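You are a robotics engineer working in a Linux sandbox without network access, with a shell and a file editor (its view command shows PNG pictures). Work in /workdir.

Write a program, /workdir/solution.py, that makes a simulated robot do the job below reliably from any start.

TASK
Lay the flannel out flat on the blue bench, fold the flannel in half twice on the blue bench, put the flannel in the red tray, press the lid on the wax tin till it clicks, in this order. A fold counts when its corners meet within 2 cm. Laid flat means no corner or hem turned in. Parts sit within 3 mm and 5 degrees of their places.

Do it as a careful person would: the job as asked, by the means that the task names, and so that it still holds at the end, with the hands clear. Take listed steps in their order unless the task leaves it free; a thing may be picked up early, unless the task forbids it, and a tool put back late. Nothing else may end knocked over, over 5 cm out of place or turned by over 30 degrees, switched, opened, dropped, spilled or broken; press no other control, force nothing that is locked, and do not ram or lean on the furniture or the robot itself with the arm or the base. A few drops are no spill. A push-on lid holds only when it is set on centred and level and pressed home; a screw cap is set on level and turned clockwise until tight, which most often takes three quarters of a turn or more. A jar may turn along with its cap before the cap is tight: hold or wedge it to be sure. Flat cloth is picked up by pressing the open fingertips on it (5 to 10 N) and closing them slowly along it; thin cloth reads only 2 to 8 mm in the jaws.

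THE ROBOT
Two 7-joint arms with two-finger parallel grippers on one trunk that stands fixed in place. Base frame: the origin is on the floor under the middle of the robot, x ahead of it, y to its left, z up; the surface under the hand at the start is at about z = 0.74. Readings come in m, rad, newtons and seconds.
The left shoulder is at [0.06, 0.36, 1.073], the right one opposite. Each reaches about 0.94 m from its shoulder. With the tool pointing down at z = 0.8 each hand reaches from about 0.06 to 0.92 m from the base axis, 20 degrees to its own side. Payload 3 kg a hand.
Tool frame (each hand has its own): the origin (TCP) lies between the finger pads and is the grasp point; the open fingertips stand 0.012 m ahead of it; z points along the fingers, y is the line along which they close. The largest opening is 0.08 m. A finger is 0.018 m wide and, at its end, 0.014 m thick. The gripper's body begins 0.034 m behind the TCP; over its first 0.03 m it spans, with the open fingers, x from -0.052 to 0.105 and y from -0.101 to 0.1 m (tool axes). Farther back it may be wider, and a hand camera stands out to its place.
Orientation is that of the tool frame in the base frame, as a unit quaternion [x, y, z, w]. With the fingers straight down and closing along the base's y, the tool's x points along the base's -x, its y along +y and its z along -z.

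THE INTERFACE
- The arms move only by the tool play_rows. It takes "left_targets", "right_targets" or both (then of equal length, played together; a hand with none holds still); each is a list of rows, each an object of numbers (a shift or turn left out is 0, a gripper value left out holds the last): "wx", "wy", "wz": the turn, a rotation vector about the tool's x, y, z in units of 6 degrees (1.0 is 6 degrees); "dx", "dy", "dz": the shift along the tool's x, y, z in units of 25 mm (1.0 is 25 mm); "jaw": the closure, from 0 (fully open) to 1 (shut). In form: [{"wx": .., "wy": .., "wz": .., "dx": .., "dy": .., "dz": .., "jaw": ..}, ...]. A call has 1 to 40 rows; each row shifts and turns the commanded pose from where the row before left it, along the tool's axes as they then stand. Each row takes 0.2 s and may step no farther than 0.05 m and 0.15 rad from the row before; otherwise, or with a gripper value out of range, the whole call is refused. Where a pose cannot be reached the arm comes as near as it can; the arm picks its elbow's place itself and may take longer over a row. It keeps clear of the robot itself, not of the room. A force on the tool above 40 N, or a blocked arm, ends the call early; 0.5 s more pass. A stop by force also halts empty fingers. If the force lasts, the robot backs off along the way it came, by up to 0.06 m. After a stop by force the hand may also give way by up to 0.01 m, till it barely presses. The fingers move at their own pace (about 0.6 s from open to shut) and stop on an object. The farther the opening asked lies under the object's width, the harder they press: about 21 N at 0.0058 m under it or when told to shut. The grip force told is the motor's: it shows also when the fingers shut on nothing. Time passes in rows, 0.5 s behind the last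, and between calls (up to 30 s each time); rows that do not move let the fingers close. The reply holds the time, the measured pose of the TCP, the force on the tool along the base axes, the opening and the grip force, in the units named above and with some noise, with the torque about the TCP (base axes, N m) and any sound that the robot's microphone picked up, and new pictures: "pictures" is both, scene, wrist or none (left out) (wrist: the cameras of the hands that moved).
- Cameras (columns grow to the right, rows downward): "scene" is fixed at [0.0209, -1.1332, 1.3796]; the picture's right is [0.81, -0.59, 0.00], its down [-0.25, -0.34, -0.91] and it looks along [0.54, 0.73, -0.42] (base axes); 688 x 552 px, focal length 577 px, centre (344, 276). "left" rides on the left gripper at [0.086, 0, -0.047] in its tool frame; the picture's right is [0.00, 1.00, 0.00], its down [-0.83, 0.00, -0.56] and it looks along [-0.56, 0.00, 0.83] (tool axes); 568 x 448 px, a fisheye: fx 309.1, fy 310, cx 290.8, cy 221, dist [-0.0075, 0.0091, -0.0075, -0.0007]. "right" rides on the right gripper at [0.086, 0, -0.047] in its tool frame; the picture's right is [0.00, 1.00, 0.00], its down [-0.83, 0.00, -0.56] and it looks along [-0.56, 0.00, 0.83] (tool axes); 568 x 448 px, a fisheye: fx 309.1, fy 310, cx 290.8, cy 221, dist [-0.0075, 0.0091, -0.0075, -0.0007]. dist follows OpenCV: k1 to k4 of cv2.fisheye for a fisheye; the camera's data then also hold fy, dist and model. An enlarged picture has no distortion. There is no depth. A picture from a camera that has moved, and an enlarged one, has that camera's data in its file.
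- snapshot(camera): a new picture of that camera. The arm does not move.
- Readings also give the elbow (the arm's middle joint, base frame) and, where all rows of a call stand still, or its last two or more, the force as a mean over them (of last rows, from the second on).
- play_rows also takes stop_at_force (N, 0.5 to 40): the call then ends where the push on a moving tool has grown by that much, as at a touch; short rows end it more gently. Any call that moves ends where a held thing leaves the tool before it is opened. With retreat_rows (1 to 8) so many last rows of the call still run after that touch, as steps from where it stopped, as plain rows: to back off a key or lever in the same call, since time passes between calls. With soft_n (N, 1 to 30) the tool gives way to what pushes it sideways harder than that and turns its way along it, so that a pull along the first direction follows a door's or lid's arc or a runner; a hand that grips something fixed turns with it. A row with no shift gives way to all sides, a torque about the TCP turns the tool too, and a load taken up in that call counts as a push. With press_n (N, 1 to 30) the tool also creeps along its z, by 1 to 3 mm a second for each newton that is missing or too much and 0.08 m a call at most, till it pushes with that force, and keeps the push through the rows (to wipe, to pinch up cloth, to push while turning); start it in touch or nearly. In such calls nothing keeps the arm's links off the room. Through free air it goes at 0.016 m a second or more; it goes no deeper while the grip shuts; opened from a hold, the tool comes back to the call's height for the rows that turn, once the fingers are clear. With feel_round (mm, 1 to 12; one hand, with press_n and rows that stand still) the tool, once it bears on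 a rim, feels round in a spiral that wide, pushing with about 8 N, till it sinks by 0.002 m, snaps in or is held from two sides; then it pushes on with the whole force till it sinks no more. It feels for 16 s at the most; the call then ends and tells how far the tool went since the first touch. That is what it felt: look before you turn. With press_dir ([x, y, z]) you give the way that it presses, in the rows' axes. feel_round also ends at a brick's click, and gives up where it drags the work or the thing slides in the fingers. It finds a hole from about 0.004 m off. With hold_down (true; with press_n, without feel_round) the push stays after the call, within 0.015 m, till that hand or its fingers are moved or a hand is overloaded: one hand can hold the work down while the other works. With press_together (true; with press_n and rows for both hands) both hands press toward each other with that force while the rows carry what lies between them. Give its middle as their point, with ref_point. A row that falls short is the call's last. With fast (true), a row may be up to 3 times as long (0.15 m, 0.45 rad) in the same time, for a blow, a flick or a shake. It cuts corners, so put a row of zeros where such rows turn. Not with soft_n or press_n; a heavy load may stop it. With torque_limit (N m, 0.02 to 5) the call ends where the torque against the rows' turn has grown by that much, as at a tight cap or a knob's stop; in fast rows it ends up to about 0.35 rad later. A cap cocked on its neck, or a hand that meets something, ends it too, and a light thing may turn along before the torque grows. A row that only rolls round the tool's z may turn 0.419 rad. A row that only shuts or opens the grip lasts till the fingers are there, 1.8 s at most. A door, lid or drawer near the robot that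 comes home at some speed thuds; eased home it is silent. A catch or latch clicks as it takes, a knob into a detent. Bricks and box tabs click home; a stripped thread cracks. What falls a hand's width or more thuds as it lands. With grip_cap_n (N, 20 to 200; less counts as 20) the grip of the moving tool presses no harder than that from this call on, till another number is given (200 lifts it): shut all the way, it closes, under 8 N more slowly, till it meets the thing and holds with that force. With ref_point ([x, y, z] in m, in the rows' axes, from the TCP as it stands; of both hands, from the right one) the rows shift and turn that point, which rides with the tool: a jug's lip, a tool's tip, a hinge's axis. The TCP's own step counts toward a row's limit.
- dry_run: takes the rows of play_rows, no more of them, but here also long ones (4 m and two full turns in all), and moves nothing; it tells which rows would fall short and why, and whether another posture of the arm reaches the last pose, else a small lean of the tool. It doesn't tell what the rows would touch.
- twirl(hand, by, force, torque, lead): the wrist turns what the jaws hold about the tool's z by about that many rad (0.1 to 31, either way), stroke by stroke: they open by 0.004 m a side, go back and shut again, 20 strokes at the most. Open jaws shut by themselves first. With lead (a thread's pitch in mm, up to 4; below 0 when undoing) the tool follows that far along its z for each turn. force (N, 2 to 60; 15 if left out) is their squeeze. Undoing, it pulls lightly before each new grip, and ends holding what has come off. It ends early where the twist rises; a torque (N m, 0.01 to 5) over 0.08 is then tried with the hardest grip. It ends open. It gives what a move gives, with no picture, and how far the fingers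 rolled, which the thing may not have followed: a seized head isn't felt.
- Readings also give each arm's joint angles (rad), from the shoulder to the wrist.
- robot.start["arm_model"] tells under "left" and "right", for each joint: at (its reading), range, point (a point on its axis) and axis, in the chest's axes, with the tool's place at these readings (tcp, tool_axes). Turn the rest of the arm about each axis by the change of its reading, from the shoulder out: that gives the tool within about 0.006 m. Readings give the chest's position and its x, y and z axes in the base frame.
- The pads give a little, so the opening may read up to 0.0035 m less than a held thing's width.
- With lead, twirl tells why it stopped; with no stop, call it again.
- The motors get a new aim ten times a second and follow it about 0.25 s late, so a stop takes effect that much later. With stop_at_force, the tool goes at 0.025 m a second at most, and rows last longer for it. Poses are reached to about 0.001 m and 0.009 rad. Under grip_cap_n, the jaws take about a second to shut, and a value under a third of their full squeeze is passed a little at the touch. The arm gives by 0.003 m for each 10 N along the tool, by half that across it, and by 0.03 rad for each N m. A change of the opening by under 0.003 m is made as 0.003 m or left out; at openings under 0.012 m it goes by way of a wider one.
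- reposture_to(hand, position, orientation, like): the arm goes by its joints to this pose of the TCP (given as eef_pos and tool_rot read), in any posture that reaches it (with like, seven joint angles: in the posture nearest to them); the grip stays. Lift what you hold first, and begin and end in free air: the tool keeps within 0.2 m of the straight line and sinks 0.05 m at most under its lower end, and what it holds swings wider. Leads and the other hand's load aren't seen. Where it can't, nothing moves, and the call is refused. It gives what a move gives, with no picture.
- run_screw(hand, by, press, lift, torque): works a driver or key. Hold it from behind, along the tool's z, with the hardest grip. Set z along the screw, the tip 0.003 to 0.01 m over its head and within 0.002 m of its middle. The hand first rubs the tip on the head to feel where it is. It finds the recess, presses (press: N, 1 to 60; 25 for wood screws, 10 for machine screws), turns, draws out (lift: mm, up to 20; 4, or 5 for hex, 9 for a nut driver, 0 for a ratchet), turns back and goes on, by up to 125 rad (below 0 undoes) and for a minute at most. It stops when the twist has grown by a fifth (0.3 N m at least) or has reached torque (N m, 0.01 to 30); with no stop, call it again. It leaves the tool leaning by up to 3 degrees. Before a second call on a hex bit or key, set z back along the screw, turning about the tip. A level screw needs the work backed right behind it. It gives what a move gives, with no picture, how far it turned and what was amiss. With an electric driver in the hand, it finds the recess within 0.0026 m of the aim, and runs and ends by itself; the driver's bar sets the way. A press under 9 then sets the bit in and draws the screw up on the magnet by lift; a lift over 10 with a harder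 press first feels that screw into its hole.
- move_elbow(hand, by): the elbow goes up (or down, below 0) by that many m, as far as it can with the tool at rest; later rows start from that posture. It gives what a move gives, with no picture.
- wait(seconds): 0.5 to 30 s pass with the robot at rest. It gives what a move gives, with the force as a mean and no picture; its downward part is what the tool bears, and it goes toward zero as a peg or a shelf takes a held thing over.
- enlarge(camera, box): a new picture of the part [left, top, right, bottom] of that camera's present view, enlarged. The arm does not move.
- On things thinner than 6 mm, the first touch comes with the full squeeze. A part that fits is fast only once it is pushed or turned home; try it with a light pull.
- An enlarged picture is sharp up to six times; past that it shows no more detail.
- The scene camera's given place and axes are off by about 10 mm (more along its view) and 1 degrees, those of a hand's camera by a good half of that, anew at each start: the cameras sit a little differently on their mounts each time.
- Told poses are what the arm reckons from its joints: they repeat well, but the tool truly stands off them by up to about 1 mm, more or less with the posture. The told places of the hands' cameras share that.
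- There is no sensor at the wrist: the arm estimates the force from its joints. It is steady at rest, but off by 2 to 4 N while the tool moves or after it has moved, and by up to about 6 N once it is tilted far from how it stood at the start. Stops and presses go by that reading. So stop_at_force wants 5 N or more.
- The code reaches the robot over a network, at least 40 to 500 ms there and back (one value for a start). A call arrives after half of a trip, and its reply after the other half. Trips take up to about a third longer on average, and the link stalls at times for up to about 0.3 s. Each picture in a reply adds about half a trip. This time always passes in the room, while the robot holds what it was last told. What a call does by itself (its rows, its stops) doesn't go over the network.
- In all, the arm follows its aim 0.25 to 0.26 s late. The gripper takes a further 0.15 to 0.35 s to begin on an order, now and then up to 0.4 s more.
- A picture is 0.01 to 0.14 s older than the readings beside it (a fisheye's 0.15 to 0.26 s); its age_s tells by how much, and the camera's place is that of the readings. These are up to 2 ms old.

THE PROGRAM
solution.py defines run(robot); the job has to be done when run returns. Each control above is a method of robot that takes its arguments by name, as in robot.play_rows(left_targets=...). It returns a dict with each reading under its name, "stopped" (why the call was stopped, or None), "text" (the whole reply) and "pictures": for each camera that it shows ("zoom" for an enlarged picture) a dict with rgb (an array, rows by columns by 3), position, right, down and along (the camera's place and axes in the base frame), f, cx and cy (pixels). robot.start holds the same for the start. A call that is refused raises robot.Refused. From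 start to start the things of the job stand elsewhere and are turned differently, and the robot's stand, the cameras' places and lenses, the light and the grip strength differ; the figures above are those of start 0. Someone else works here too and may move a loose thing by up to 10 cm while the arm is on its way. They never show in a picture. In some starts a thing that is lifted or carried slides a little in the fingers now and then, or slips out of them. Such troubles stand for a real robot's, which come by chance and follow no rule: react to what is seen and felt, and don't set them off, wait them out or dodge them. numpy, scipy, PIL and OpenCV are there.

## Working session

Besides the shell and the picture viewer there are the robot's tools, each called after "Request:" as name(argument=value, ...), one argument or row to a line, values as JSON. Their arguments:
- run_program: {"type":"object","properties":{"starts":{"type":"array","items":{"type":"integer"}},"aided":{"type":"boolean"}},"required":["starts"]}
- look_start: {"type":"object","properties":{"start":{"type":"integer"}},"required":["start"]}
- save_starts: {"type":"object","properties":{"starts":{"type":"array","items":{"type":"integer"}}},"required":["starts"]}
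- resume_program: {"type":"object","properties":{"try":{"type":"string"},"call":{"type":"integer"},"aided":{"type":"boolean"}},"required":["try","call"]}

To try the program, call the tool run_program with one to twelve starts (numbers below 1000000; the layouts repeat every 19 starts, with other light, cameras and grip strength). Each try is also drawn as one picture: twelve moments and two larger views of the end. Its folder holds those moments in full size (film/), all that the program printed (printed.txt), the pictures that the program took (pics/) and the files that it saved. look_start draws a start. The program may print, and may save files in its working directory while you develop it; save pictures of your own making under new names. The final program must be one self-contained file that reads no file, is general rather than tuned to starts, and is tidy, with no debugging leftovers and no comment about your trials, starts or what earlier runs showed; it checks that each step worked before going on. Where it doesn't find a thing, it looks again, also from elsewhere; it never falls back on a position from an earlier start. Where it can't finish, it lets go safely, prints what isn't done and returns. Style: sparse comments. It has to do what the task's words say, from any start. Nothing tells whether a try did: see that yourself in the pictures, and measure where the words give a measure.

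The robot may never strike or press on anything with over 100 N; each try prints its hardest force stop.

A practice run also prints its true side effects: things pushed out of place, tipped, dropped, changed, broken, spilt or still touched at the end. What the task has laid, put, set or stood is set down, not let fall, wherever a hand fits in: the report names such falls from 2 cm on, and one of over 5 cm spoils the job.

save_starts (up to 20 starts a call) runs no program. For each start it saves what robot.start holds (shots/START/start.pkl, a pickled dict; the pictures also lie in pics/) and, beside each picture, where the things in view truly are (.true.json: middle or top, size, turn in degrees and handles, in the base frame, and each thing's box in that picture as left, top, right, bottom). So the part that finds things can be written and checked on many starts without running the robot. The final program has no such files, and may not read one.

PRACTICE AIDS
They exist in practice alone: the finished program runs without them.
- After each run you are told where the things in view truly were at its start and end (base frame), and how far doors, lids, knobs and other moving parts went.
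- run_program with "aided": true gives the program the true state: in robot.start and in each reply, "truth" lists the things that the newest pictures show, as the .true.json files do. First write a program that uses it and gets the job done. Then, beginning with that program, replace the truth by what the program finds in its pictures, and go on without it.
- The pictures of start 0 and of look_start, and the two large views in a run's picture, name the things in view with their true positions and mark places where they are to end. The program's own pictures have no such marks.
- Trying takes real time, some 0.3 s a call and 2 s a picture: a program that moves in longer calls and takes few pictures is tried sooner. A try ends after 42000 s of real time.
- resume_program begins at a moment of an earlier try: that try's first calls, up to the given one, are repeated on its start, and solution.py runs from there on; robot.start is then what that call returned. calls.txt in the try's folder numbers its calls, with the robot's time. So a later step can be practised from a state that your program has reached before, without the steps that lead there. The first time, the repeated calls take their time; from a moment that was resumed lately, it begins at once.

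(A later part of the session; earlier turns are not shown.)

```bash
cd /workdir; cat src/a_core.py
```

```text
"""Spread a flannel, fold it twice, put it in the tray and press the lid on the wax tin."""
from contextlib import suppress
from itertools import product

import cv2
import numpy as np
from scipy.ndimage import gaussian_filter1d, maximum_filter1d
from scipy.optimize import least_squares
from scipy.spatial.transform import Rotation
import time, pickle  # DBG
LOG = open('log.txt', 'a')  # DBG
def log(*a): print(*a, file=LOG, flush=True)  # DBG
np.set_printoptions(precision=4, suppress=True, linewidth=200, legacy='1.25')  # DBG

HANDS = ('left', 'right')
SIDE = {'left': 1, 'right': -1}
SHOULDER = {'left': np.array([0.06, 0.36, 1.073]), 'right': np.array([0.06, -0.36, 1.073])}

BENCH, BENCH_DEPTH = 0.74, 0.675
TOUCH = BENCH + 0.014
CLOTH = 0.33
PINCH, GATHER = 0.045, 0.021
TRAY_RIM, TRAY_FLOOR, TRAY_SIZE = 0.03, 0.004, 0.245
TIN_HEIGHT, TIN_RADIUS = 0.027, 0.026
LID_HEIGHT, LID_RADIUS, LID_RING = 0.012, 0.028, 0.019


class GiveUp(Exception):
    pass


class Mishap(Exception):
    """A step went wrong; the robot has to let go and look again."""


# ---------------------------------------------------------------- geometry

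def norm(v):
    return np.linalg.norm(v, axis=-1)


def unit(v):
    v = np.asarray(v, float)
    return v / (norm(v)[..., None] + 1e-12)


def cross(a, b):
    return a[..., 0] * b[..., 1] - a[..., 1] * b[..., 0]


def heading(degrees):
    a = np.radians(degrees)
    return np.stack([np.cos(a), np.sin(a)], -1)


def bearing(v):
    return np.degrees(np.arctan2(v[..., 1], v[..., 0]))


def wrap(angle, period=360.0):
    return (angle + period / 2) % period - period / 2


def fit_line(points):
    """Middle, direction (from first to last) and scatter of points."""
    middle = points.mean(0)
    _, s, vt = np.linalg.svd(points - middle, full_matrices=False)
    return middle, vt[0] * np.sign(vt[0] @ (points[-1] - points[0])), s[1] / np.sqrt(len(points))


def meet(a, b):
    return a[0] + a[1] * cross(b[0] - a[0], b[1]) / (cross(a[1], b[1]) + 1e-9)


def to_segment(p, a, b):
    t = np.clip(((p - a) * (b - a)).sum(-1) / (((b - a) ** 2).sum(-1) + 1e-12), 0, 1)
    return norm(p - a - t[..., None] * (b - a))


# ---------------------------------------------------------------- arms

def pose(xy, z, yaw, lean=0.0):
    """Fingers down, or leaning ahead; at yaw 0 they close along y with the camera on the robot's side."""
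    return np.array([xy[0], xy[1], z, yaw, lean], float)


def attitude(p, splay):
    return Rotation.from_euler('YZY', [-p[4], p[3], 180 - splay], degrees=True)


def spare_reach(hand, xy, z, lean=0.0):
    """How much farther the wrist could go from the shoulder, or toward it."""
    pointing = np.array([np.sin(np.radians(lean)), 0, -np.cos(np.radians(lean))])
    v = np.concatenate([xy, np.full(xy.shape[:-1] + (1,), z)], -1) - 0.207 * pointing - SHOULDER[hand]
    along = v @ pointing
    stretch = np.hypot(norm(v - along[..., None] * pointing) - 0.088, along)
    return np.minimum(0.715 - stretch, (stretch - 0.195) / 3)


def easy_yaw(hand, xy):
    """The yaw in the middle of the wrist's range."""
    return bearing(xy - SHOULDER[hand][:2]) - 45 * SIDE[hand]


def yaw_ok(hand, p):
    return abs(p[3] - easy_yaw(hand, p[:2])) <= 145


def leaning(hand, p):
    """The pose, leaning as far as the arm needs to reach it; less is allowed near the bench."""
    leans = np.outer(np.arange(0, np.interp(p[2] - TOUCH, [0.01, 0.04, 0.13], [1, 21, 41]), 2), [1, -1]).ravel()
    return np.r_[p[:4], max(leans, key=lambda lean: min(spare_reach(hand, p[:2], p[2], lean), 0.015))]


def body_gap(a, b):
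    """The gap between two grippers' bodies and cameras, seen from above."""
    def boxes(p):
        x, y = -heading(p[3]), heading(p[3] + 90)
        return [p[:2] + np.array([u * x + v * y for u in us for v in (-w, w)])
                for us, w in (((-0.052, 0.04), 0.102), ((0.0, 0.11), 0.04))]
    axes = heading(np.array([a[3], a[3] + 90, b[3], b[3] + 90])).T
    return min(np.maximum((p @ axes).min(0) - (q @ axes).max(0), (q @ axes).min(0) - (p @ axes).max(0)).max()
               for p in boxes(a) for q in boxes(b))


def arm_gap(left, right):
    """The least distance from one hand to the other arm, seen from above; below 0 where the arms cross."""
    def beside(hand, shoulder, other):
        behind = ((other - hand) * unit(other - shoulder)).sum(-1)
        return to_segment(hand, shoulder, other) - 0.012 * np.clip(behind / 0.04, 0, 1)

    sl, sr = (SHOULDER[h][:2] for h in HANDS)
    gap = np.minimum(beside(left, sr, right), beside(right, sl, left))
    return np.where((cross(right - sr, left - sr) > 0) | (cross(left - sl, right - sl) < 0), gap, -gap)


class Pair:
    """Two hands as one frame: middle, turn (0: the left hand lies along +y), span and each hand's yaw in it."""

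    def __init__(self, middle, turn, span, yaws):
        self.middle, self.turn, self.span, self.yaws = np.array(middle[:2], float), turn, span, np.array(yaws, float)

    @classmethod
    def of(cls, left, right):
        turn = wrap(bearing(left[:2] - right[:2]) - 90)
        return cls((left[:2] + right[:2]) / 2, turn, norm(left[:2] - right[:2]), [left[3] - turn, right[3] - turn])

    def but(self, **changes):
        return Pair(**{**vars(self), **changes})

    def slack(self):
        """How much cloth the two pinches draw from between the hands."""
        return GATHER * np.abs(np.cos(np.radians(self.yaws))).sum()

    def gap(self):
        return body_gap(*self.at(0).values())

    def like(self, other):
        return all(norm(a[:2] - b[:2]) < 0.02 and abs(a[3] - b[3]) < 20 for a, b in zip(self.at(0).values(), other.at(0).values()))

    def toward(self, other, share):
        return Pair(**{k: v + (vars(other)[k] - v) * share for k, v in vars(self).items()})

    def at(self, z):
        return {h: pose(self.middle + SIDE[h] * self.span / 2 * heading(self.turn + 90), z, self.turn + yaw)
                for h, yaw in zip(HANDS, self.yaws)}

    def clear(self):
        left, right = self.at(0).values()
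        return self.gap() > 0.01 and arm_gap(left[:2], right[:2]) > 0.128 and yaw_ok('left', left) and yaw_ok('right', right)

    def sweep(self, other, z, other_z):
        """Poses on the way to another pair."""
        turns = np.abs(other.turn - self.turn + np.r_[0, other.yaws - self.yaws])
        shifts = [norm(a[:3] - b[:3]) for a, b in zip(self.at(z).values(), other.at(other_z).values())]
        n = int(max(turns.max() / 8, max(shifts) / 0.043)) + 1
        return [self.toward(other, k / n).at(z + (other_z - z) * k / n) for k in range(1, n + 1)]


class Arms:
    def __init__(self, robot):
        self.robot = robot
        self.state = dict(robot.start)
        self.clicked = False
        # Tilts both hands toward their cameras, which keeps the wrists apart over a narrow span.
        self.splay = 0.0
        self.count = 0  # DBG

    def call(self, name, **arguments):
        t = time.time()  # DBG
        try:
            reply = getattr(self.robot, name)(**arguments)
        except self.robot.Refused as refusal:
            log('REFUSED', name, refusal)  # DBG
            raise Mishap(f'a move was refused ({refusal})') from None
        self.state.update(reply)
        self.clicked |= any(sound in reply['text'] for sound in ('heard: snap', 'heard: click'))
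        self.count += 1  # DBG
        s = self.state  # DBG
        log(f"#{self.count} {name} t={s['t']} real={time.time() - t:.1f} stop={str(reply.get('stopped'))[:150]}", *[f"{h[0]}:{self.pose(h)} F{s[h + '_contact_force']} w{s[h + '_grip_width']} g{s[h + '_gripper_force']}" for h in HANDS], *[np.round(s[h + '_joint angles'], 1) for h in HANDS if reply['pictures'] or name == 'reposture_to'])  # DBG
        [log('    TRUE', o['own_corners'], o['lies_open'], o['top_z']) for o in reply.get('truth') or [] if o['name'] == 'flannel' and reply['pictures']]  # DBG
        [log('    TEXT', l[:300]) for l in reply['text'].splitlines() if any(w in l for w in ('sound', 'click', 'thud', 'heard', 'felt', 'short', 'slid'))]  # DBG
        self.truth = {**getattr(self, 'truth', {}), **{o['name']: o for o in reply.get('truth') or []}}  # DBG
        return reply

    def place(self, hand):
        return np.array(self.state[hand + '_eef_pos'], float)

    def rotation(self, hand):
        return Rotation.from_quat(self.state[hand + '_tool_rot'])

    def width(self, hand):
        return self.state[hand + '_grip_width']

    def force(self, hand):
        return np.array(self.state[hand + '_contact_force'], float)

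    def pose(self, hand):
        upright = self.rotation(hand) * Rotation.from_euler('y', self.splay, degrees=True)
        pointing = upright.apply([0, 0, 1])
        lean = np.degrees(np.arctan2(pointing[0], -pointing[2]))
        closing = (Rotation.from_euler('y', lean, degrees=True) * upright).apply([0, 1, 0])
        easy = easy_yaw(hand, self.place(hand)[:2])
        return np.r_[self.place(hand), wrap(bearing(closing) - 90 - easy) + easy, lean]

    def pair(self):
        return Pair.of(*map(self.pose, HANDS))

    def height(self):
        return np.mean([self.place(h)[2] for h in HANDS])

    def rows(self, path, step=0.047, twist=8.3):
        """Rows for each hand along a list of {hand: pose}."""
        last = {h: self.pose(h) for h in path[0]}
        at = {h: (self.place(h), self.rotation(h)) for h in last}
        rows = {h: [] for h in last}
        for goal in path:
            n = max(max(norm(goal[h][:3] - last[h][:3]) / step, norm(goal[h][3:] - last[h][3:]) / twist) for h in last)
            n = max(1, int(np.ceil(n)))
            for h in last:
                for k in range(1, n + 1):
                    p = last[h] + (goal[h] - last[h]) * k / n
                    back = at[h][1].inv()
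                    shift = back.apply(p[:3] - at[h][0]) / 0.025
                    turn = (back * attitude(p, self.splay)).as_rotvec(degrees=True) / 6
                    turn *= min(1, 1.03 * twist / 6 / (norm(turn) + 1e-9))
                    rows[h].append(dict(zip(('dx', 'dy', 'dz', 'wx', 'wy', 'wz'), map(float, (*shift, *turn)))))
                    at[h] = (p[:3], at[h][1] * Rotation.from_rotvec(turn * 6, degrees=True))
            last = goal
        return rows

    def play(self, rows, pictures=None, **options):
        n = len(next(iter(rows.values())))
        for first in range(0, n, 40):
            if pictures and first + 40 >= n:
                options['pictures'] = pictures
            reply = self.call('play_rows', **{h + '_targets': r[first:first + 40] for h, r in rows.items()}, **options)
            if reply['stopped']:
                break
        return reply

    def move(self, *path, step=0.047, opening=None, rest=0, **options):
        """Goes along a list of {hand: pose}; the reply counts as stopped where the hands fell short."""
        rows = self.rows([{h: leaning(h, p) for h, p in goal.items()} for goal in path], step)
        for r in rows.values():
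            r += [dict(dx=0.0) for _ in range(rest)]
            if opening is not None:
                r[0]['jaw'] = closure(opening)
        reply = self.play(rows, **options)
        if not reply['stopped'] and max(norm(self.place(h) - p[:3]) for h, p in path[-1].items()) > 0.015:
            reply = {**reply, 'stopped': 'an arm fell short'}
        return reply

    def can(self, *path):
        """Whether the arms would get along a path."""
        path = path[::-(len(path) // 36 + 1)][::-1]
        rows = self.rows([{h: leaning(h, p) for h, p in goal.items()} for goal in path], 1.0, 170)
        reply = self.robot.dry_run(**{h + '_targets': r for h, r in rows.items()})
        self.count += 1  # DBG
        log(f'#{self.count} dry', len(path), reply['text'][:230].replace('\n', ' | '))  # DBG
        return 'fall short' not in reply['text']

    def elbows_out(self):
        """Turns the shoulders outward, which keeps the forearms apart; the hands stay where they are."""
        for hand in HANDS:
            angles = np.array(self.state[hand + '_joint angles'], float)
            turn = -SIDE[hand] * np.radians(bearing(self.place(hand) - SHOULDER[hand])) - 0.8 - angles[0]
            if abs(turn) > 0.3:
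                with suppress(Mishap):
                    self.call('reposture_to', hand=hand, like=(angles + [turn, 0, -turn, 0, 0, 0, 0]).tolist(),
                              position=self.place(hand).tolist(), orientation=self.rotation(hand).as_quat().tolist())

    def part(self):
        """Moves the hands away from each other, one at a time, the one that reaches farther first."""
        for hand in sorted(HANDS, key=lambda h: -norm(self.place(h) - SHOULDER[h])):
            outward = heading(bearing(self.place(hand) - SHOULDER[hand]) + 100 * SIDE[hand])
            self.move({hand: self.pose(hand) + np.r_[0.04 * outward, 0.03, 0, 0]})

    def stay(self, hands, rows, **options):
        return self.play({h: [dict(dx=0.0)] * rows for h in hands}, **options)

    def jaws(self, hands, opening, **options):
        return self.play({h: [dict(jaw=closure(opening))] for h in hands}, **options)

    def jaws_beside(self, hands, opening, side, step=0.005):
        """Opens or shuts the jaws while the finger on one side stays where it is."""
        n = int(max(abs(opening - self.width(h)) for h in hands) / step) + 1
        rows = {}
        for h in hands:
            shift = np.sign(self.rotation(h).apply([0, 1, 0])[:2] @ side) * (self.width(h) - max(opening, 0.004)) / 2
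            openings = np.r_[np.linspace(self.width(h), opening, n + 1)[1:], opening]
            rows[h] = [dict(jaw=closure(o), dy=float(shift / n / 0.025 * (k > 0))) for k, o in enumerate(openings)]
        return self.play(rows, grip_cap_n=200)

    def slide(self, places, force):
        """Slides pressed fingertips to new places."""
        shifts = {h: np.r_[p[:2] - self.place(h)[:2], 0] for h, p in places.items()}
        n = int(max(map(norm, shifts.values())) / 0.005)
        if n:
            steps = {h: self.rotation(h).inv().apply(shift) / 0.025 / n for h, shift in shifts.items()}
            self.play({h: [dict(dx=float(d[0]), dy=float(d[1]))] * n for h, d in steps.items()}, press_n=force)


def closure(opening):
    return float(np.clip(1 - opening / 0.08, 0, 1))
```

```bash
cd /workdir; cat src/e_job.py
```

```text
# ---------------------------------------------------------------- looking round

LOOK = 1.08
HOVER = 0.84


class Cell:
    """The robot at its bench: moves the empty hands about and keeps track of what stands where."""

    def __init__(self, robot):
        self.arms = Arms(robot)
        self.mounts = dict.fromkeys(HANDS)
        self.bench = None
        self.spot = np.array([0.55, -0.11])

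    def views(self, reply):
        return [View(reply['pictures'][h], h, self.mounts[h]) for h in HANDS if h in reply['pictures']]

    def route(self, pair, z):
        """The empty hands' way to a pair, by way of a wider span where they would meet."""
        now, height = self.arms.pair(), self.arms.height()
        path, safe = [], max(height, HOVER)
        if min(self.arms.place(h)[2] for h in HANDS) < HOVER - 0.01:
            path.append(now.at(safe))
        direct = now.sweep(pair, safe, z)
        if min(body_gap(*poses.values()) for poses in direct) > min(0.02, pair.gap() - 0.001):
            return path + direct
        first, second = (p.but(span=max(p.span, 0.27)) for p in (now, pair))
        return path + now.sweep(first, safe, safe) + first.sweep(second, safe, z) + second.sweep(pair, z, z)

    def look(self, pair, z=LOOK, opening=PINCH):
        for tries_left in (2, 1, 0):
            reply = self.arms.move(*self.route(pair, z), rest=1, opening=opening, pictures='wrist')
            if not (reply['stopped'] and tries_left):
                break
            self.arms.part()
        return self.views(reply if reply['pictures'] else self.arms.stay(HANDS, 1, pictures='wrist'))

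    def begin(self):
        views = self.views(self.arms.state)
        views += self.look(Pair([0.40, -0.1], 0, 0.56, [0, 0]), 1.12)
        views += self.look(Pair(self.spot, 0, 0.3, [-90, 90]))
        self.mounts = calibrate(views)
        self.bench = Bench(near_edge(views[2:], BENCH)[0] + 0.008)
        self.bench.update(views[2:])
        self.find_things()
        log('BENCH', self.bench.edge, self.bench.tray, self.bench.tin, self.bench.lid)  # DBG
        pickle.dump((self.mounts, BENCH, self.bench.edge, self.bench.tray, self.bench.tin, self.bench.lid), open('cal.pkl', 'wb'))  # DBG

    def find_things(self):
        bench = self.bench
        for x, y in ((0.40, -0.1), (0.55, -0.15), (0.45, 0.0), (0.5, -0.25)):
            if all(thing is not None for thing in (bench.tray, bench.tin, bench.lid)):
                return
            bench.update(self.look(Pair([x, y], 0, 0.6, [0, 0]), 1.14))
        if bench.tray is None:
            raise GiveUp('the tray is not to be seen')

    def survey(self, thickness=0.002):
        """The flannel as it lies, seen whole from above."""
        for shift in ((0, 0), (0, 0), (0, 0.15), (0, -0.3), (-0.12, 0.15), (0.2, 0)):
            self.spot = np.clip(self.spot + shift, [0.4, -0.3], [0.62, 0.25])
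            views = self.look(Pair(self.spot, 0, 0.3, [-90, 90]))
            self.bench.update(views)
            if self.bench.tray is None:
                self.find_things()
            cloth = Cloth(views, BENCH + thickness)
            if cloth.area > 0.003:
                self.spot = cloth.middle
                if cloth.whole:
                    self.arms.elbows_out()
                    return cloth
        raise GiveUp('the flannel is not to be seen whole')


# ---------------------------------------------------------------- the flannel

LOOSE, FLAT, HALF, QUARTER, STOWED = range(-1, 4)
RIM, HEM, WHOLE_HEM = range(3)
STEPS = ('laying the flannel flat', 'the first fold', 'the second fold', 'putting it in the tray', 'pressing the lid on')
ROUNDS = 40


class Flannel:
    def __init__(self, cell):
        self.cell, self.arms, self.bench = cell, cell.arms, cell.bench
        self.stage = LOOSE
        self.last_hold = self.last_line = self.crease = None
        self.may_repeat = self.stuck = self.wiped = self.pinched = False
        self.doubled = self.crumpled = 0
        self.missed = []
        self.one_layer = None

    # Handling

    def press(self, hands, force):
        """Presses the fingertips down till they sink no farther."""
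        arms = self.arms
        for _ in range(6):
            before = {h: arms.place(h)[2] for h in hands}
            arms.stay(hands, 3, press_n=force)
            if all(z - arms.place(h)[2] < 0.0006 and arms.force(h)[2] > 0.4 * force for h, z in before.items()):
                break

    def touch_down(self, poses, force):
        self.arms.move(poses, step=0.005, stop_at_force=9)
        self.press(poses, force)

    def reach_down(self, pair, hands, force):
        """From above a pair's place, sets the fingertips on the cloth."""
        reply = self.arms.move(*({h: pair.at(TOUCH + z)[h] for h in hands} for z in (0.04, 0.02, 0.012)))
        if not reply['stopped']:
            self.touch_down({h: pair.at(TOUCH)[h] for h in hands}, force)
        if reply['stopped'] or max(self.arms.place(h)[2] for h in hands) > TOUCH + 0.018:
            self.missed += [pair.at(0)[h][:2] for h in hands]
            raise Mishap('something is in the way of the fingers')

    def hover(self, pair, cloth, opening=PINCH):
        if not cloth.still_there(self.cell.look(pair, HOVER, opening), 0.015 if self.stage == LOOSE else 0.007):
            raise Mishap('the flannel has moved')

    def narrowed(self, pair):
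        """The pair drawn in by as much as its pinches will take up."""
        return pair.but(span=pair.span - min(pair.slack(), max(pair.gap() - 0.014, 0)))

    def approach(self, pair):
        return self.cell.route(pair, HOVER) + [pair.at(TOUCH), self.narrowed(pair).at(TOUCH)]

    def pinch(self, pair, cloth, hands=HANDS, force=7):
        """Presses the open fingertips on the cloth and closes them along it."""
        arms, spots = self.arms, pair.at(0)
        self.hover(pair, cloth)
        self.reach_down(pair, hands, force)
        self.pinched = True
        if len(hands) == 2:
            pair = self.narrowed(pair)
            arms.slide(pair.at(0), force)
        for _ in range(3):
            if min(arms.force(h)[2] for h in hands) < force / 2:
                self.press(hands, force)
            steps = int(max(map(arms.width, hands)) / 0.007)
            rows = {h: [dict(jaw=closure(o * (o > 0.016))) for o in np.linspace(arms.width(h), 0, steps + 2)[1:]] for h in hands}
            if not arms.play(rows, grip_cap_n=20)['stopped']:
                break
        arms.move({h: pair.at(TOUCH + 0.025)[h] for h in hands})
        empty = [h for h in hands if h not in self.holding()]
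        if empty:
            self.missed += [spots[h][:2] for h in empty]
            raise Mishap('a pinch has missed')
        return pair

    def pinch_layers(self, pair, cloth):
        """One hand lifts the crease, which raises an arch in both open hems; the other takes that arch."""
        arms = self.arms
        first, second = sorted(HANDS, key=lambda h: -pair.at(0)[h][:2] @ self.crease)

        def heights(*z):
            return {h: pair.at(TOUCH + z)[h] for h, z in zip((first, second), z)}

        self.pinch(pair, cloth, [first], 8)
        arms.move(heights(0.04, 0.015))
        arms.move(heights(0.055, 0.015), step=0.02)
        arms.play({second: [dict(jaw=closure(o)) for o in (0.038, 0.031, 0.024, 0.017, 0.0105, 0.0105, 0.0105)]}, grip_cap_n=200)
        # Pressing down with the jaws not quite shut seats the outer layer on the inner one.
        arms.move(heights(0.012, 0.01), step=0.02)
        arms.move(heights(0.003, 0.003), step=0.005, stop_at_force=9)
        self.press([second], 6)
        arms.jaws([second], 0, grip_cap_n=20)
        self.carry(heights(0.06, 0.06))
        log('LAYERS', first, arms.width(first), arms.width(second), self.one_layer)  # DBG
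        if arms.width(second) < 1.3 * self.one_layer:
            raise Mishap('the lower layer has stayed behind')

    def holding(self):
        return [h for h in HANDS if 0.0012 < self.arms.width(h) < 0.03]

    def carry(self, *path, **options):
        reply = self.arms.move(*path, **options)
        if not set(path[0]) <= set(self.holding()):
            raise Mishap('a hand has lost the flannel')
        if reply['stopped'] and 'stop_at_force' not in options:
            raise Mishap(reply['stopped'])
        return reply

    def tighten(self, pair, z):
        """Widens the span till the cloth is taut; returns the pair at which it just is."""
        self.carry(pair.but(span=0.45).at(z), step=0.005, stop_at_force=6)
        left, right = (self.arms.force(h)[:2] @ heading(pair.turn + 90) for h in HANDS)
        pull = max(right - left, 0) / 2
        log('TAUT', self.arms.pair().span, pull, 'was', pair.span)  # DBG
        return pair.but(span=max(self.arms.pair().span - 0.003 - min(pull / 700, 0.02), pair.span - 0.004))

    def track(self, end, way, profile):
        """(pair, z) on the way to a pair's place; the profile lists (distance to go, height)."""
        return [(end.but(middle=end.middle - way * heading(end.turn) * d), TOUCH + z) for d, z in profile]

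    def to_edge(self, end):
        """How far back from a pair's place both hands are off the bench."""
        return (end.middle[0] - self.bench.edge + abs(heading(end.turn)[1]) * end.span / 2) / heading(end.turn)[0]

    def path(self, pair, z, track):
        return pair.sweep(track[0][0], z, track[0][1]) + [p.at(z) for p, z in track[1:]]

    def lay(self, track, step):
        """Drags the hanging cloth down along a track."""
        self.carry(*self.path(self.arms.pair(), self.arms.height(), track[:1]), rest=3)
        self.stage > LOOSE and self.arms.stay(HANDS, 1, pictures='wrist')  # DBG
        self.carry(*(p.at(z) for p, z in track[1:]), step=step)
        self.stage > LOOSE and self.arms.stay(HANDS, 1, pictures='wrist')  # DBG

    def leave_crease(self, ahead):
        """Opens the leading fingers alone and tips the crease over with the others, which evens the layers out."""
        arms = self.arms
        arms.jaws_beside(HANDS, 0.03, -ahead)
        start = {h: arms.pose(h) for h in HANDS}
        arms.move(*({h: p + np.r_[d * ahead, z, 0, 0] for h, p in start.items()} for d, z in ((0.012, 0), (0.022, -0.008))),
                  step=0.006, stop_at_force=12)
        arms.move({h: arms.pose(h) + [0, 0, 0.06, 0, 0] for h in HANDS})
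        self.crease = ahead

    def smooth_out(self, pair):
        """Lets go with the fingertips pressed down and slides them on, which draws the pinched ridges flat."""
        self.arms.jaws(HANDS, 0.013)
        self.touch_down(self.arms.pair().at(TOUCH), 7)
        self.arms.jaws(HANDS, PINCH + 0.01)
        self.arms.slide(pair.at(0), 7)

    def let_go(self):
        """Lays what the hands still hold on a free part of the bench."""
        arms, held = self.arms, self.holding()
        now = arms.pair()

        def poses(pair, z):
            return {h: pair.at(z if h in held else max(z, HOVER))[h] for h in HANDS}

        if held and min(arms.place(h)[2] for h in held) < TOUCH + 0.06:
            arms.move({h: np.r_[arms.place(h)[:2], TOUCH + 0.012, arms.pose(h)[3], 0] for h in held}, stop_at_force=12)
        elif held:
            span = min(now.span, 0.28) if len(held) == 2 else 0.28
            sites = self.bench.sites(now.but(span=span), (0.33, 0.3), [0], [1], [(0.15, 0.1), (0.15, -0.1)])
            if not sites:
                raise GiveUp('no room within reach on the bench')
            end = sites[0][0]
            self.cell.spot = end.middle - [0.13, 0]
            end = end.but(middle=end.middle - [0.03, np.mean([SIDE[h] for h in held]) * span / 2])
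            top, low, last = self.track(end, 1, [(0.23, 0.45), (0.02, 0.04), (0, 0.018)])
            arms.move(now.at(top[1]), *now.sweep(top[0], top[1], top[1]), rest=2)
            arms.move(poses(*low), poses(*last), step=0.035)
            self.last_hold = self.last_line = None
        if min(map(arms.width, HANDS)) < PINCH - 0.005:
            arms.jaws(HANDS, PINCH)

    # Spreading

    def fresh(self, spot):
        return all(norm(spot - miss) > 0.018 for miss in self.missed[-6:])

    def holds(self, cloth):
        """Holds as (kind, whether it was held last, grasp, other grasp), the best first."""
        found = [(merit - 1, RIM, a, b) for merit, a, b in rim_holds(cloth)]
        if cloth.area > 0.25 * CLOTH ** 2:
            found += [(merit, HEM, a, b) for merit, a, b in hem_holds(cloth)]
            found += [(merit, WHOLE_HEM, a, b) for merit, a, b in whole_hem_holds(cloth)]
        ranked = []
        for merit, kind, a, b in found:
            # The edge that was held last may be a fold; hems run from the point that hung lowest.
            away = 0.2
            if self.last_line is not None:
                first, second = self.last_line
                away = max(abs(cross(grasp[0] - first, unit(second - first))) for grasp in (a, b))
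            again = away < 0.06
            repeat = self.may_repeat and kind == WHOLE_HEM and cloth.area > 0.88 * CLOTH ** 2
            if self.fresh(a[0]) and self.fresh(b[0]) and (repeat or not again):
                ranked.append((merit - 0.25 * again + 0.4 * away * (kind != WHOLE_HEM), kind, again, a, b))
        return [hold[1:] for hold in sorted(ranked, key=lambda hold: -hold[0])]

    def choose_hold(self, cloth):
        """The best pair to pinch with that the arms can take, its kind and whether it was held last."""
        tried = []
        for kind, again, a, b in self.holds(cloth):
            pair = self.bench.fitting(cloth, a, b)
            if pair is None or len(tried) > 12 or any(pair.like(other) for other in tried):
                continue
            if self.arms.can(*self.approach(pair), self.narrowed(pair).at(TOUCH + 0.22)):
                log('HOLD', ('rim', 'hem', 'whole')[kind], 'again' * bool(again), a, b, pair.turn, pair.span, pair.yaws)  # DBG
                return pair, kind, again
            tried.append(pair)
        return None, None, False

    def shake_out(self, cloth):
        """Lifts the flannel with one hand, so that it falls open, and lays it down anew."""
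        sharp = [t.point for t in sorted(cloth.tips, key=lambda t: t.angle)][:1] or [cloth.middle]
        grasps = [grasp for _, grasp in rim_grasps(cloth) if self.fresh(grasp[0])]
        for spot, closing in sorted(grasps, key=lambda grasp: norm(grasp[0] - sharp[0])):
            for hand in sorted(HANDS, key=lambda h: -spare_reach(h, spot, TOUCH)):
                yaws = [wrap(bearing(closing) - 90 + 70 * SIDE[h], 180) - 70 * SIDE[h] if h == hand else -90 * SIDE[h] for h in HANDS]
                pair = Pair(spot - [0, SIDE[hand] * 0.14], 0, 0.28, yaws)
                if spare_reach(hand, spot, TOUCH) > 0 and self.bench.fingers_fit(pair.at(0)[hand]) and pair.clear():
                    self.draw(cloth, pair)  # DBG
                    log('HOLD shake', hand)  # DBG
                    self.pinch(pair, cloth, [hand])
                    self.arms.move(pair.at(TOUCH + 0.2))
                    self.stuck = False
                    return self.let_go()
        raise GiveUp('the flannel is out of reach')

    def wipe(self, cloth, corner):
        """Holds the flannel down with one hand and wipes a corner outward with the other, if the arms can."""
        arms, out = self.arms, unit(corner - cloth.middle)
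        wiper, holder = HANDS if out[1] > 0 else HANDS[::-1]
        first, last = (Pair.of(*(pose(corner - out * (back if h == wiper else 0.26), 0, 0) for h in HANDS)).but(yaws=[-90, 90])
                       for back in (0.07, -0.005))
        if not (self.bench.in_reach(last.at(TOUCH)) and self.bench.grid.read(self.bench.room, corner) > 0.025
                and arms.can(*self.cell.route(first, HOVER), first.at(TOUCH), last.at(TOUCH))):
            return False
        self.draw(cloth, first)  # DBG
        log('HOLD wipe', corner)  # DBG
        self.wiped = True
        self.hover(first, cloth, 0.0)
        self.reach_down(first, HANDS, 7)
        arms.stay([holder], 4, press_n=16, hold_down=True)
        arms.slide({wiper: last.at(0)[wiper]}, 7)
        arms.move({wiper: last.at(TOUCH + 0.03)[wiper]})
        return True

    def spreading_track(self, end, way, over_edge):
        """Draws the hanging cloth over the bench's edge, or else lets it touch down with the longest run-up."""
        across = abs(np.sin(np.radians(end.yaws))).min()
        last = 0.02 + (GATHER + 0.01) * across
        landing = [(last + 0.02 - 0.028 * across, 0.035), (last, 0.008)]
        to_edge = self.to_edge(end)
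        if over_edge:
            gap = to_edge + 0.05
            return self.track(end, way, [(gap, 0.37), (gap, 0.25), (gap, 0.14), (gap - 0.05, 0.12), (gap - 0.15, 0.075)] + landing)
        for run_up in np.arange(0.48 if way < 0 else min(0.44, to_edge + 0.01), 0.2, -0.01):
            track = self.track(end, way, [(run_up, 0.325), (0.3 * run_up + 0.7 * last, 0.125)] + landing)
            if self.bench.in_reach(track[0][0].at(track[0][1])):
                break
        return track

    def spread(self, cloth):
        """Lifts the flannel with both hands, pulls it taut and lays it out behind them."""
        pair, kind, again = (None, None, False) if self.stuck else self.choose_hold(cloth)
        if pair is None:
            return self.shake_out(cloth)
        self.draw(cloth, pair)  # DBG
        # A hem is laid down with the same face up, or it would be turned over.
        way = 1 if kind == RIM else -int(np.sign((cloth.middle - pair.middle) @ heading(pair.turn)))
        over_edge = way > 0 and (kind != RIM or cloth.area > 0.62 * CLOTH ** 2)
        pair = self.pinch(pair, cloth)
        high = TOUCH + 0.37
        lifted = pair.but(middle=(pair.middle + cloth.middle) / 2)
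        level = pair.but(middle=[0.55, -0.1], turn=0)
        self.carry(pair.at(TOUCH + 0.06), lifted.at(TOUCH + 0.22), *lifted.sweep(level, TOUCH + 0.3, high))
        level = self.tighten(level, high)
        lead = BESIDE + GATHER * abs(np.sin(np.radians(pair.yaws))).min()
        trailing = [(CLOTH - lead - BESIDE, s * 0.13) for s in (1, -1)]
        for end, _ in (site for span in np.arange(level.span, 0.12, -0.04) for site in self.bench.sites(
                level.but(span=span), (CLOTH, CLOTH), [0, 4, -4, 8, -8, 13, -13, 19, -19], [way], trailing, lead, 0.12)):
            track = self.spreading_track(end, way, over_edge)
            if self.arms.can(*self.path(level, high, track)):
                break
        else:
            raise Mishap('no room to spread the flannel')
        log('LAY way', way, 'edge' * bool(over_edge), end.middle, end.turn, 'from', track[0][0].middle)  # DBG
        self.lay(track, 0.03)
        if kind == RIM:
            self.arms.jaws(HANDS, PINCH)
        else:
            self.smooth_out(end.but(span=end.span + end.slack() + 0.006))
        self.cell.spot = end.middle - way * heading(end.turn) * 0.15
        self.last_hold, self.last_line = kind, [self.arms.place(h)[:2] for h in HANDS]
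        self.may_repeat = kind == WHOLE_HEM and not again
        self.missed, self.wiped = [], False

    # Folding

    def folding_track(self, end, way):
        if self.stage == FLAT:
            # The hems touch down while the hands move nearly level; a steeper way would tuck them under.
            return self.track(end, way, [(0.255, 0.175), (0.225, 0.148), (0.185, 0.138), (0.145, 0.122),
                                         (0.105, 0.092), (0.065, 0.05), (0.03, 0.02), (0, 0.013)])
        # Drawn over the bench's edge, the four layers stay taut and their corners come on last.
        edge = self.to_edge(end)
        return self.track(end, way, [(edge + 0.045, 0.21), (edge + 0.045, 0.125), (edge + 0.045, 0.04),
                                     (edge + 0.01, 0.025), (edge - 0.03, 0.013), (0, 0.013)])

    def plan_fold(self, cloth, corners):
        """The pair on the piece's middle line and the track along which it is laid down."""
        middles = (corners + np.roll(corners, -1, 0)) / 2
        half = CLOTH / 2
        if self.stage == FLAT:
            lines, width = [middles[::2], middles[1::2]], CLOTH
            turns, ways = [70, 78, 62, 86, -70, -78, -62], [1, -1]
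            then = [(half - 2 * BESIDE, 0), (0, 0)]
        else:
            lines, width = [middles[::2]], half
            turns, ways = [0, -6, 6], [1]
            then = [(0, s * (half / 2 - BESIDE)) for s in (1, -1)]
        for a, b in sorted(lines, key=lambda line: abs(line[0, 0] - line[1, 0])):
            inward, across = unit(b - a) * BESIDE, heading(bearing(b - a) + 90)
            pair = self.bench.fitting(cloth, (a + inward, across), (b - inward, across))
            for end, way in self.bench.sites(pair, (half, width), turns, ways, then, 0.02, 0.075, 0.03) if pair else ():
                track = self.folding_track(end, way)
                path = self.approach(pair) + [pair.at(TOUCH + 0.21)] + self.path(pair, TOUCH + 0.21, track)
                if self.bench.in_reach(track[0][0].at(track[0][1])) and self.arms.can(*path):
                    return pair, track
        return None, None

    def fold(self, cloth, corners):
        """Lifts the piece by its middle line, so that both halves hang together, and lays it down."""
        pair, track = self.plan_fold(cloth, corners)
        if pair is None:
            self.stage = LOOSE
            return self.spread(cloth)
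        self.draw(cloth, pair)  # DBG
        log('HOLD fold', self.stage, pair.middle, pair.turn, 'to', track[-1][0].middle, track[-1][0].turn)  # DBG
        if self.stage == FLAT:
            self.pinch(pair, cloth, HANDS, 8)
            self.one_layer = min(map(self.arms.width, HANDS))
        else:
            self.pinch_layers(pair, cloth)
        self.carry(pair.at(TOUCH + 0.21), step=0.035)
        self.lay(track, 0.02)
        start, end = track[0][0], track[-1][0]
        self.leave_crease(unit(end.middle - start.middle))
        self.cell.spot = end.middle - self.crease * CLOTH / 4
        self.last_hold, self.last_line = None, [p[:2] for p in end.at(0).values()]

    def take_crease(self, cloth, corners):
        """Holds the packet down with one finger of the left hand and sweeps its last crease up with the other."""
        sides = np.roll(corners, -1, 0) - corners
        k = np.argmax(heading(bearing(sides) - 90) @ self.crease)
        inward = heading(bearing(sides[k]) + 90)
        spot = corners[k] + sides[k] / 2 + 0.007 * inward
        pair = Pair(spot - [0, 0.17], 0, 0.34, [wrap(bearing(inward) + 20, 180) - 110, 90])
        if not self.bench.fingers_fit(pair.at(0)['left']):
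            self.stage, self.stuck = LOOSE, True
            raise Mishap('no room for the fingers')
        self.draw(cloth, pair)  # DBG
        log('HOLD stow', spot, bearing(inward))  # DBG
        self.hover(pair, cloth, 0.05)
        self.reach_down(pair, ['left'], 6)
        self.arms.jaws_beside(['left'], 0, inward, 0.004)
        self.arms.jaws(['left'], 0, grip_cap_n=20)
        start = self.arms.pose('left')
        lift = [(0.003, 0.03), (0.03, 0.09), (0.08, 0.14), (0.1, 0.19)]
        self.pinched = 'left' in self.holding()
        self.carry(*({'left': pose(start[:2] + d * inward, TOUCH + z, start[3])} for d, z in lift), step=0.03)
        return start[3] - bearing(inward)

    def stow(self, cloth, corners):
        """Draws the folded flannel over the tray's rim, which keeps its layers taut, and lays it in the middle."""
        arms, bench = self.arms, self.bench
        bench.tray = None
        self.cell.find_things()
        turned = self.take_crease(cloth, corners)
        tray, turn = bench.tray
        ahead, yaw = heading(turn + 90), turn + wrap(turned, 360) - 90
        end = tray + 0.06 * ahead
        rim = np.outer(np.linspace(-1, 1, 9), CLOTH / 4 * heading(turn))
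        run_up = next((d for d in np.arange(0.27, 0.38, 0.01) if bench.grid.read(bench.room, end - (d + 0.03) * ahead + rim).min() < 0.01), 0.38)

        def track(*profile):
            return ({'left': pose(end - d * ahead, TOUCH + z, yaw)} for d, z in profile)

        arms.move({'right': pose([0.45, -0.45], 0.95, 45)})
        self.carry(*track((run_up + 0.015, 0.19)), rest=2)
        reply = self.carry(*track((run_up, 0.15), (0.5 * run_up + 0.11, 0.09), (0.22, 0.055)), step=0.025, rest=1, pictures='wrist')
        self.crease = ahead
        bench.update_tray(self.cell.views(reply))
        if bench.tray is None:
            raise Mishap('the tray has moved')
        self.carry(*track((0.15, 0.055), (0.08, 0.04), (0.02, 0.022), (0, 0.015)), step=0.018)
        arms.jaws_beside(['left'], 0.024, -ahead)
        arms.move({'left': arms.pose('left') + np.r_[0.008 * ahead, 0.06, 0, 0]})
        self.cell.spot = tray

    def assess(self, cloth):
        """How far the flannel has come, and its corners."""
        in_tray = self.bench.to_tray(cloth.line).max() < -0.003
        for stage in sorted({FLAT, max(self.stage, FLAT), self.stage + 1}, reverse=True):
            corners = folded(cloth, min(stage, QUARTER))
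            if corners is not None and in_tray == (stage == STOWED) and corners[:, 0].min() > self.bench.edge - 0.003:
                return stage, corners
        return LOOSE, None

    def step(self, cloth, corners):
        if self.stage == QUARTER:
            self.stow(cloth, corners)
        elif self.stage > LOOSE:
            self.fold(cloth, corners)
        else:
            corner = None if self.wiped else turned_corner(cloth)
            if corner is None or not self.wipe(cloth, corner):
                self.spread(cloth)

    def take_stock(self, cloth):
        """Sets the stage, and notes when the layers cling together so that they have to be shaken apart."""
        self.stage, corners = self.assess(cloth)
        small = self.stage == LOOSE and cloth.area < 0.56 * CLOTH ** 2
        self.doubled = (self.doubled + (self.last_hold in (HEM, WHOLE_HEM))) * small
        self.crumpled = (self.crumpled + 1) * small
        if self.doubled > 2 or self.crumpled > 7:
            self.stuck, self.doubled, self.crumpled = True, 0, 0
        self.last_hold, self.pinched = None, False
        return corners

    def undone(self):
        return STEPS[self.stage + 1:]

    def do(self):
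        for _ in range(ROUNDS):
            cloth = self.cell.survey(0.002 * max(1, self.stage + 2))
            corners = self.take_stock(cloth)
            log('STAGE', self.stage, 'call', self.arms.count, 'area %.2f' % (cloth.area / CLOTH ** 2))  # DBG
            if self.stage == STOWED:
                self.draw(cloth)  # DBG
                return
            try:
                self.step(cloth, corners)
            except Mishap as mishap:
                log('MISHAP', mishap)  # DBG
                # The outline does not show whether the layers have shifted.
                if self.pinched:
                    self.stage = LOOSE
                self.let_go()
        cloth = self.cell.survey(); self.draw(cloth); folded(cloth, 0)  # DBG
        raise GiveUp('the flannel would not come right')

    def draw(self, cloth, pair=None):  # DBG
        self.drawn = getattr(self, 'drawn', 0) + 1  # DBG
        g = Grid([0.25, -0.48 + 0.17 * (self.stage == STOWED)], [0.9, 0.25 + 0.17 * (self.stage == STOWED)], 0.0013)  # DBG
        v = cloth.views[0]  # DBG
        im = g.warp(v, cloth.z, v.rgb)[0][..., ::-1].copy()  # DBG
        at = lambda p: tuple(int(round(a)) for a in g.cell(p))  # DBG
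        [cv2.circle(im, at(p), 0, (0, 0, 0)) for p in cloth.line[::4]]  # DBG
        [cv2.putText(im, '%d' % t.angle, at(t.point), 0, 0.45, (0, 255, 0) if t.square else (255, 255, 255)) for t in cloth.tips]  # DBG
        [cv2.line(im, *map(at, fingertips(p)), (0, 0, 255) if h == 'right' else (255, 0, 0), 2) for h, p in (pair.at(0).items() if pair else [])]  # DBG
        [cv2.drawMarker(im, at(np.array(p)), (255, 0, 255), cv2.MARKER_CROSS, 7) for p in self.arms.truth.get('flannel', {}).get('own_corners', [])]  # DBG
        cv2.imwrite('d%02d_%03d.png' % (self.drawn, self.arms.count), im)  # DBG
        log('STATE', self.drawn, 'call', self.arms.count, 'area %.2f' % (cloth.area / CLOTH ** 2), [(round(t.angle), round(t.blunt * 1e3, 1), round(t.wavy * 1e3, 2), t.square and (cloth.hem(t, -1), cloth.hem(t, 1))) for t in cloth.tips])  # DBG
```

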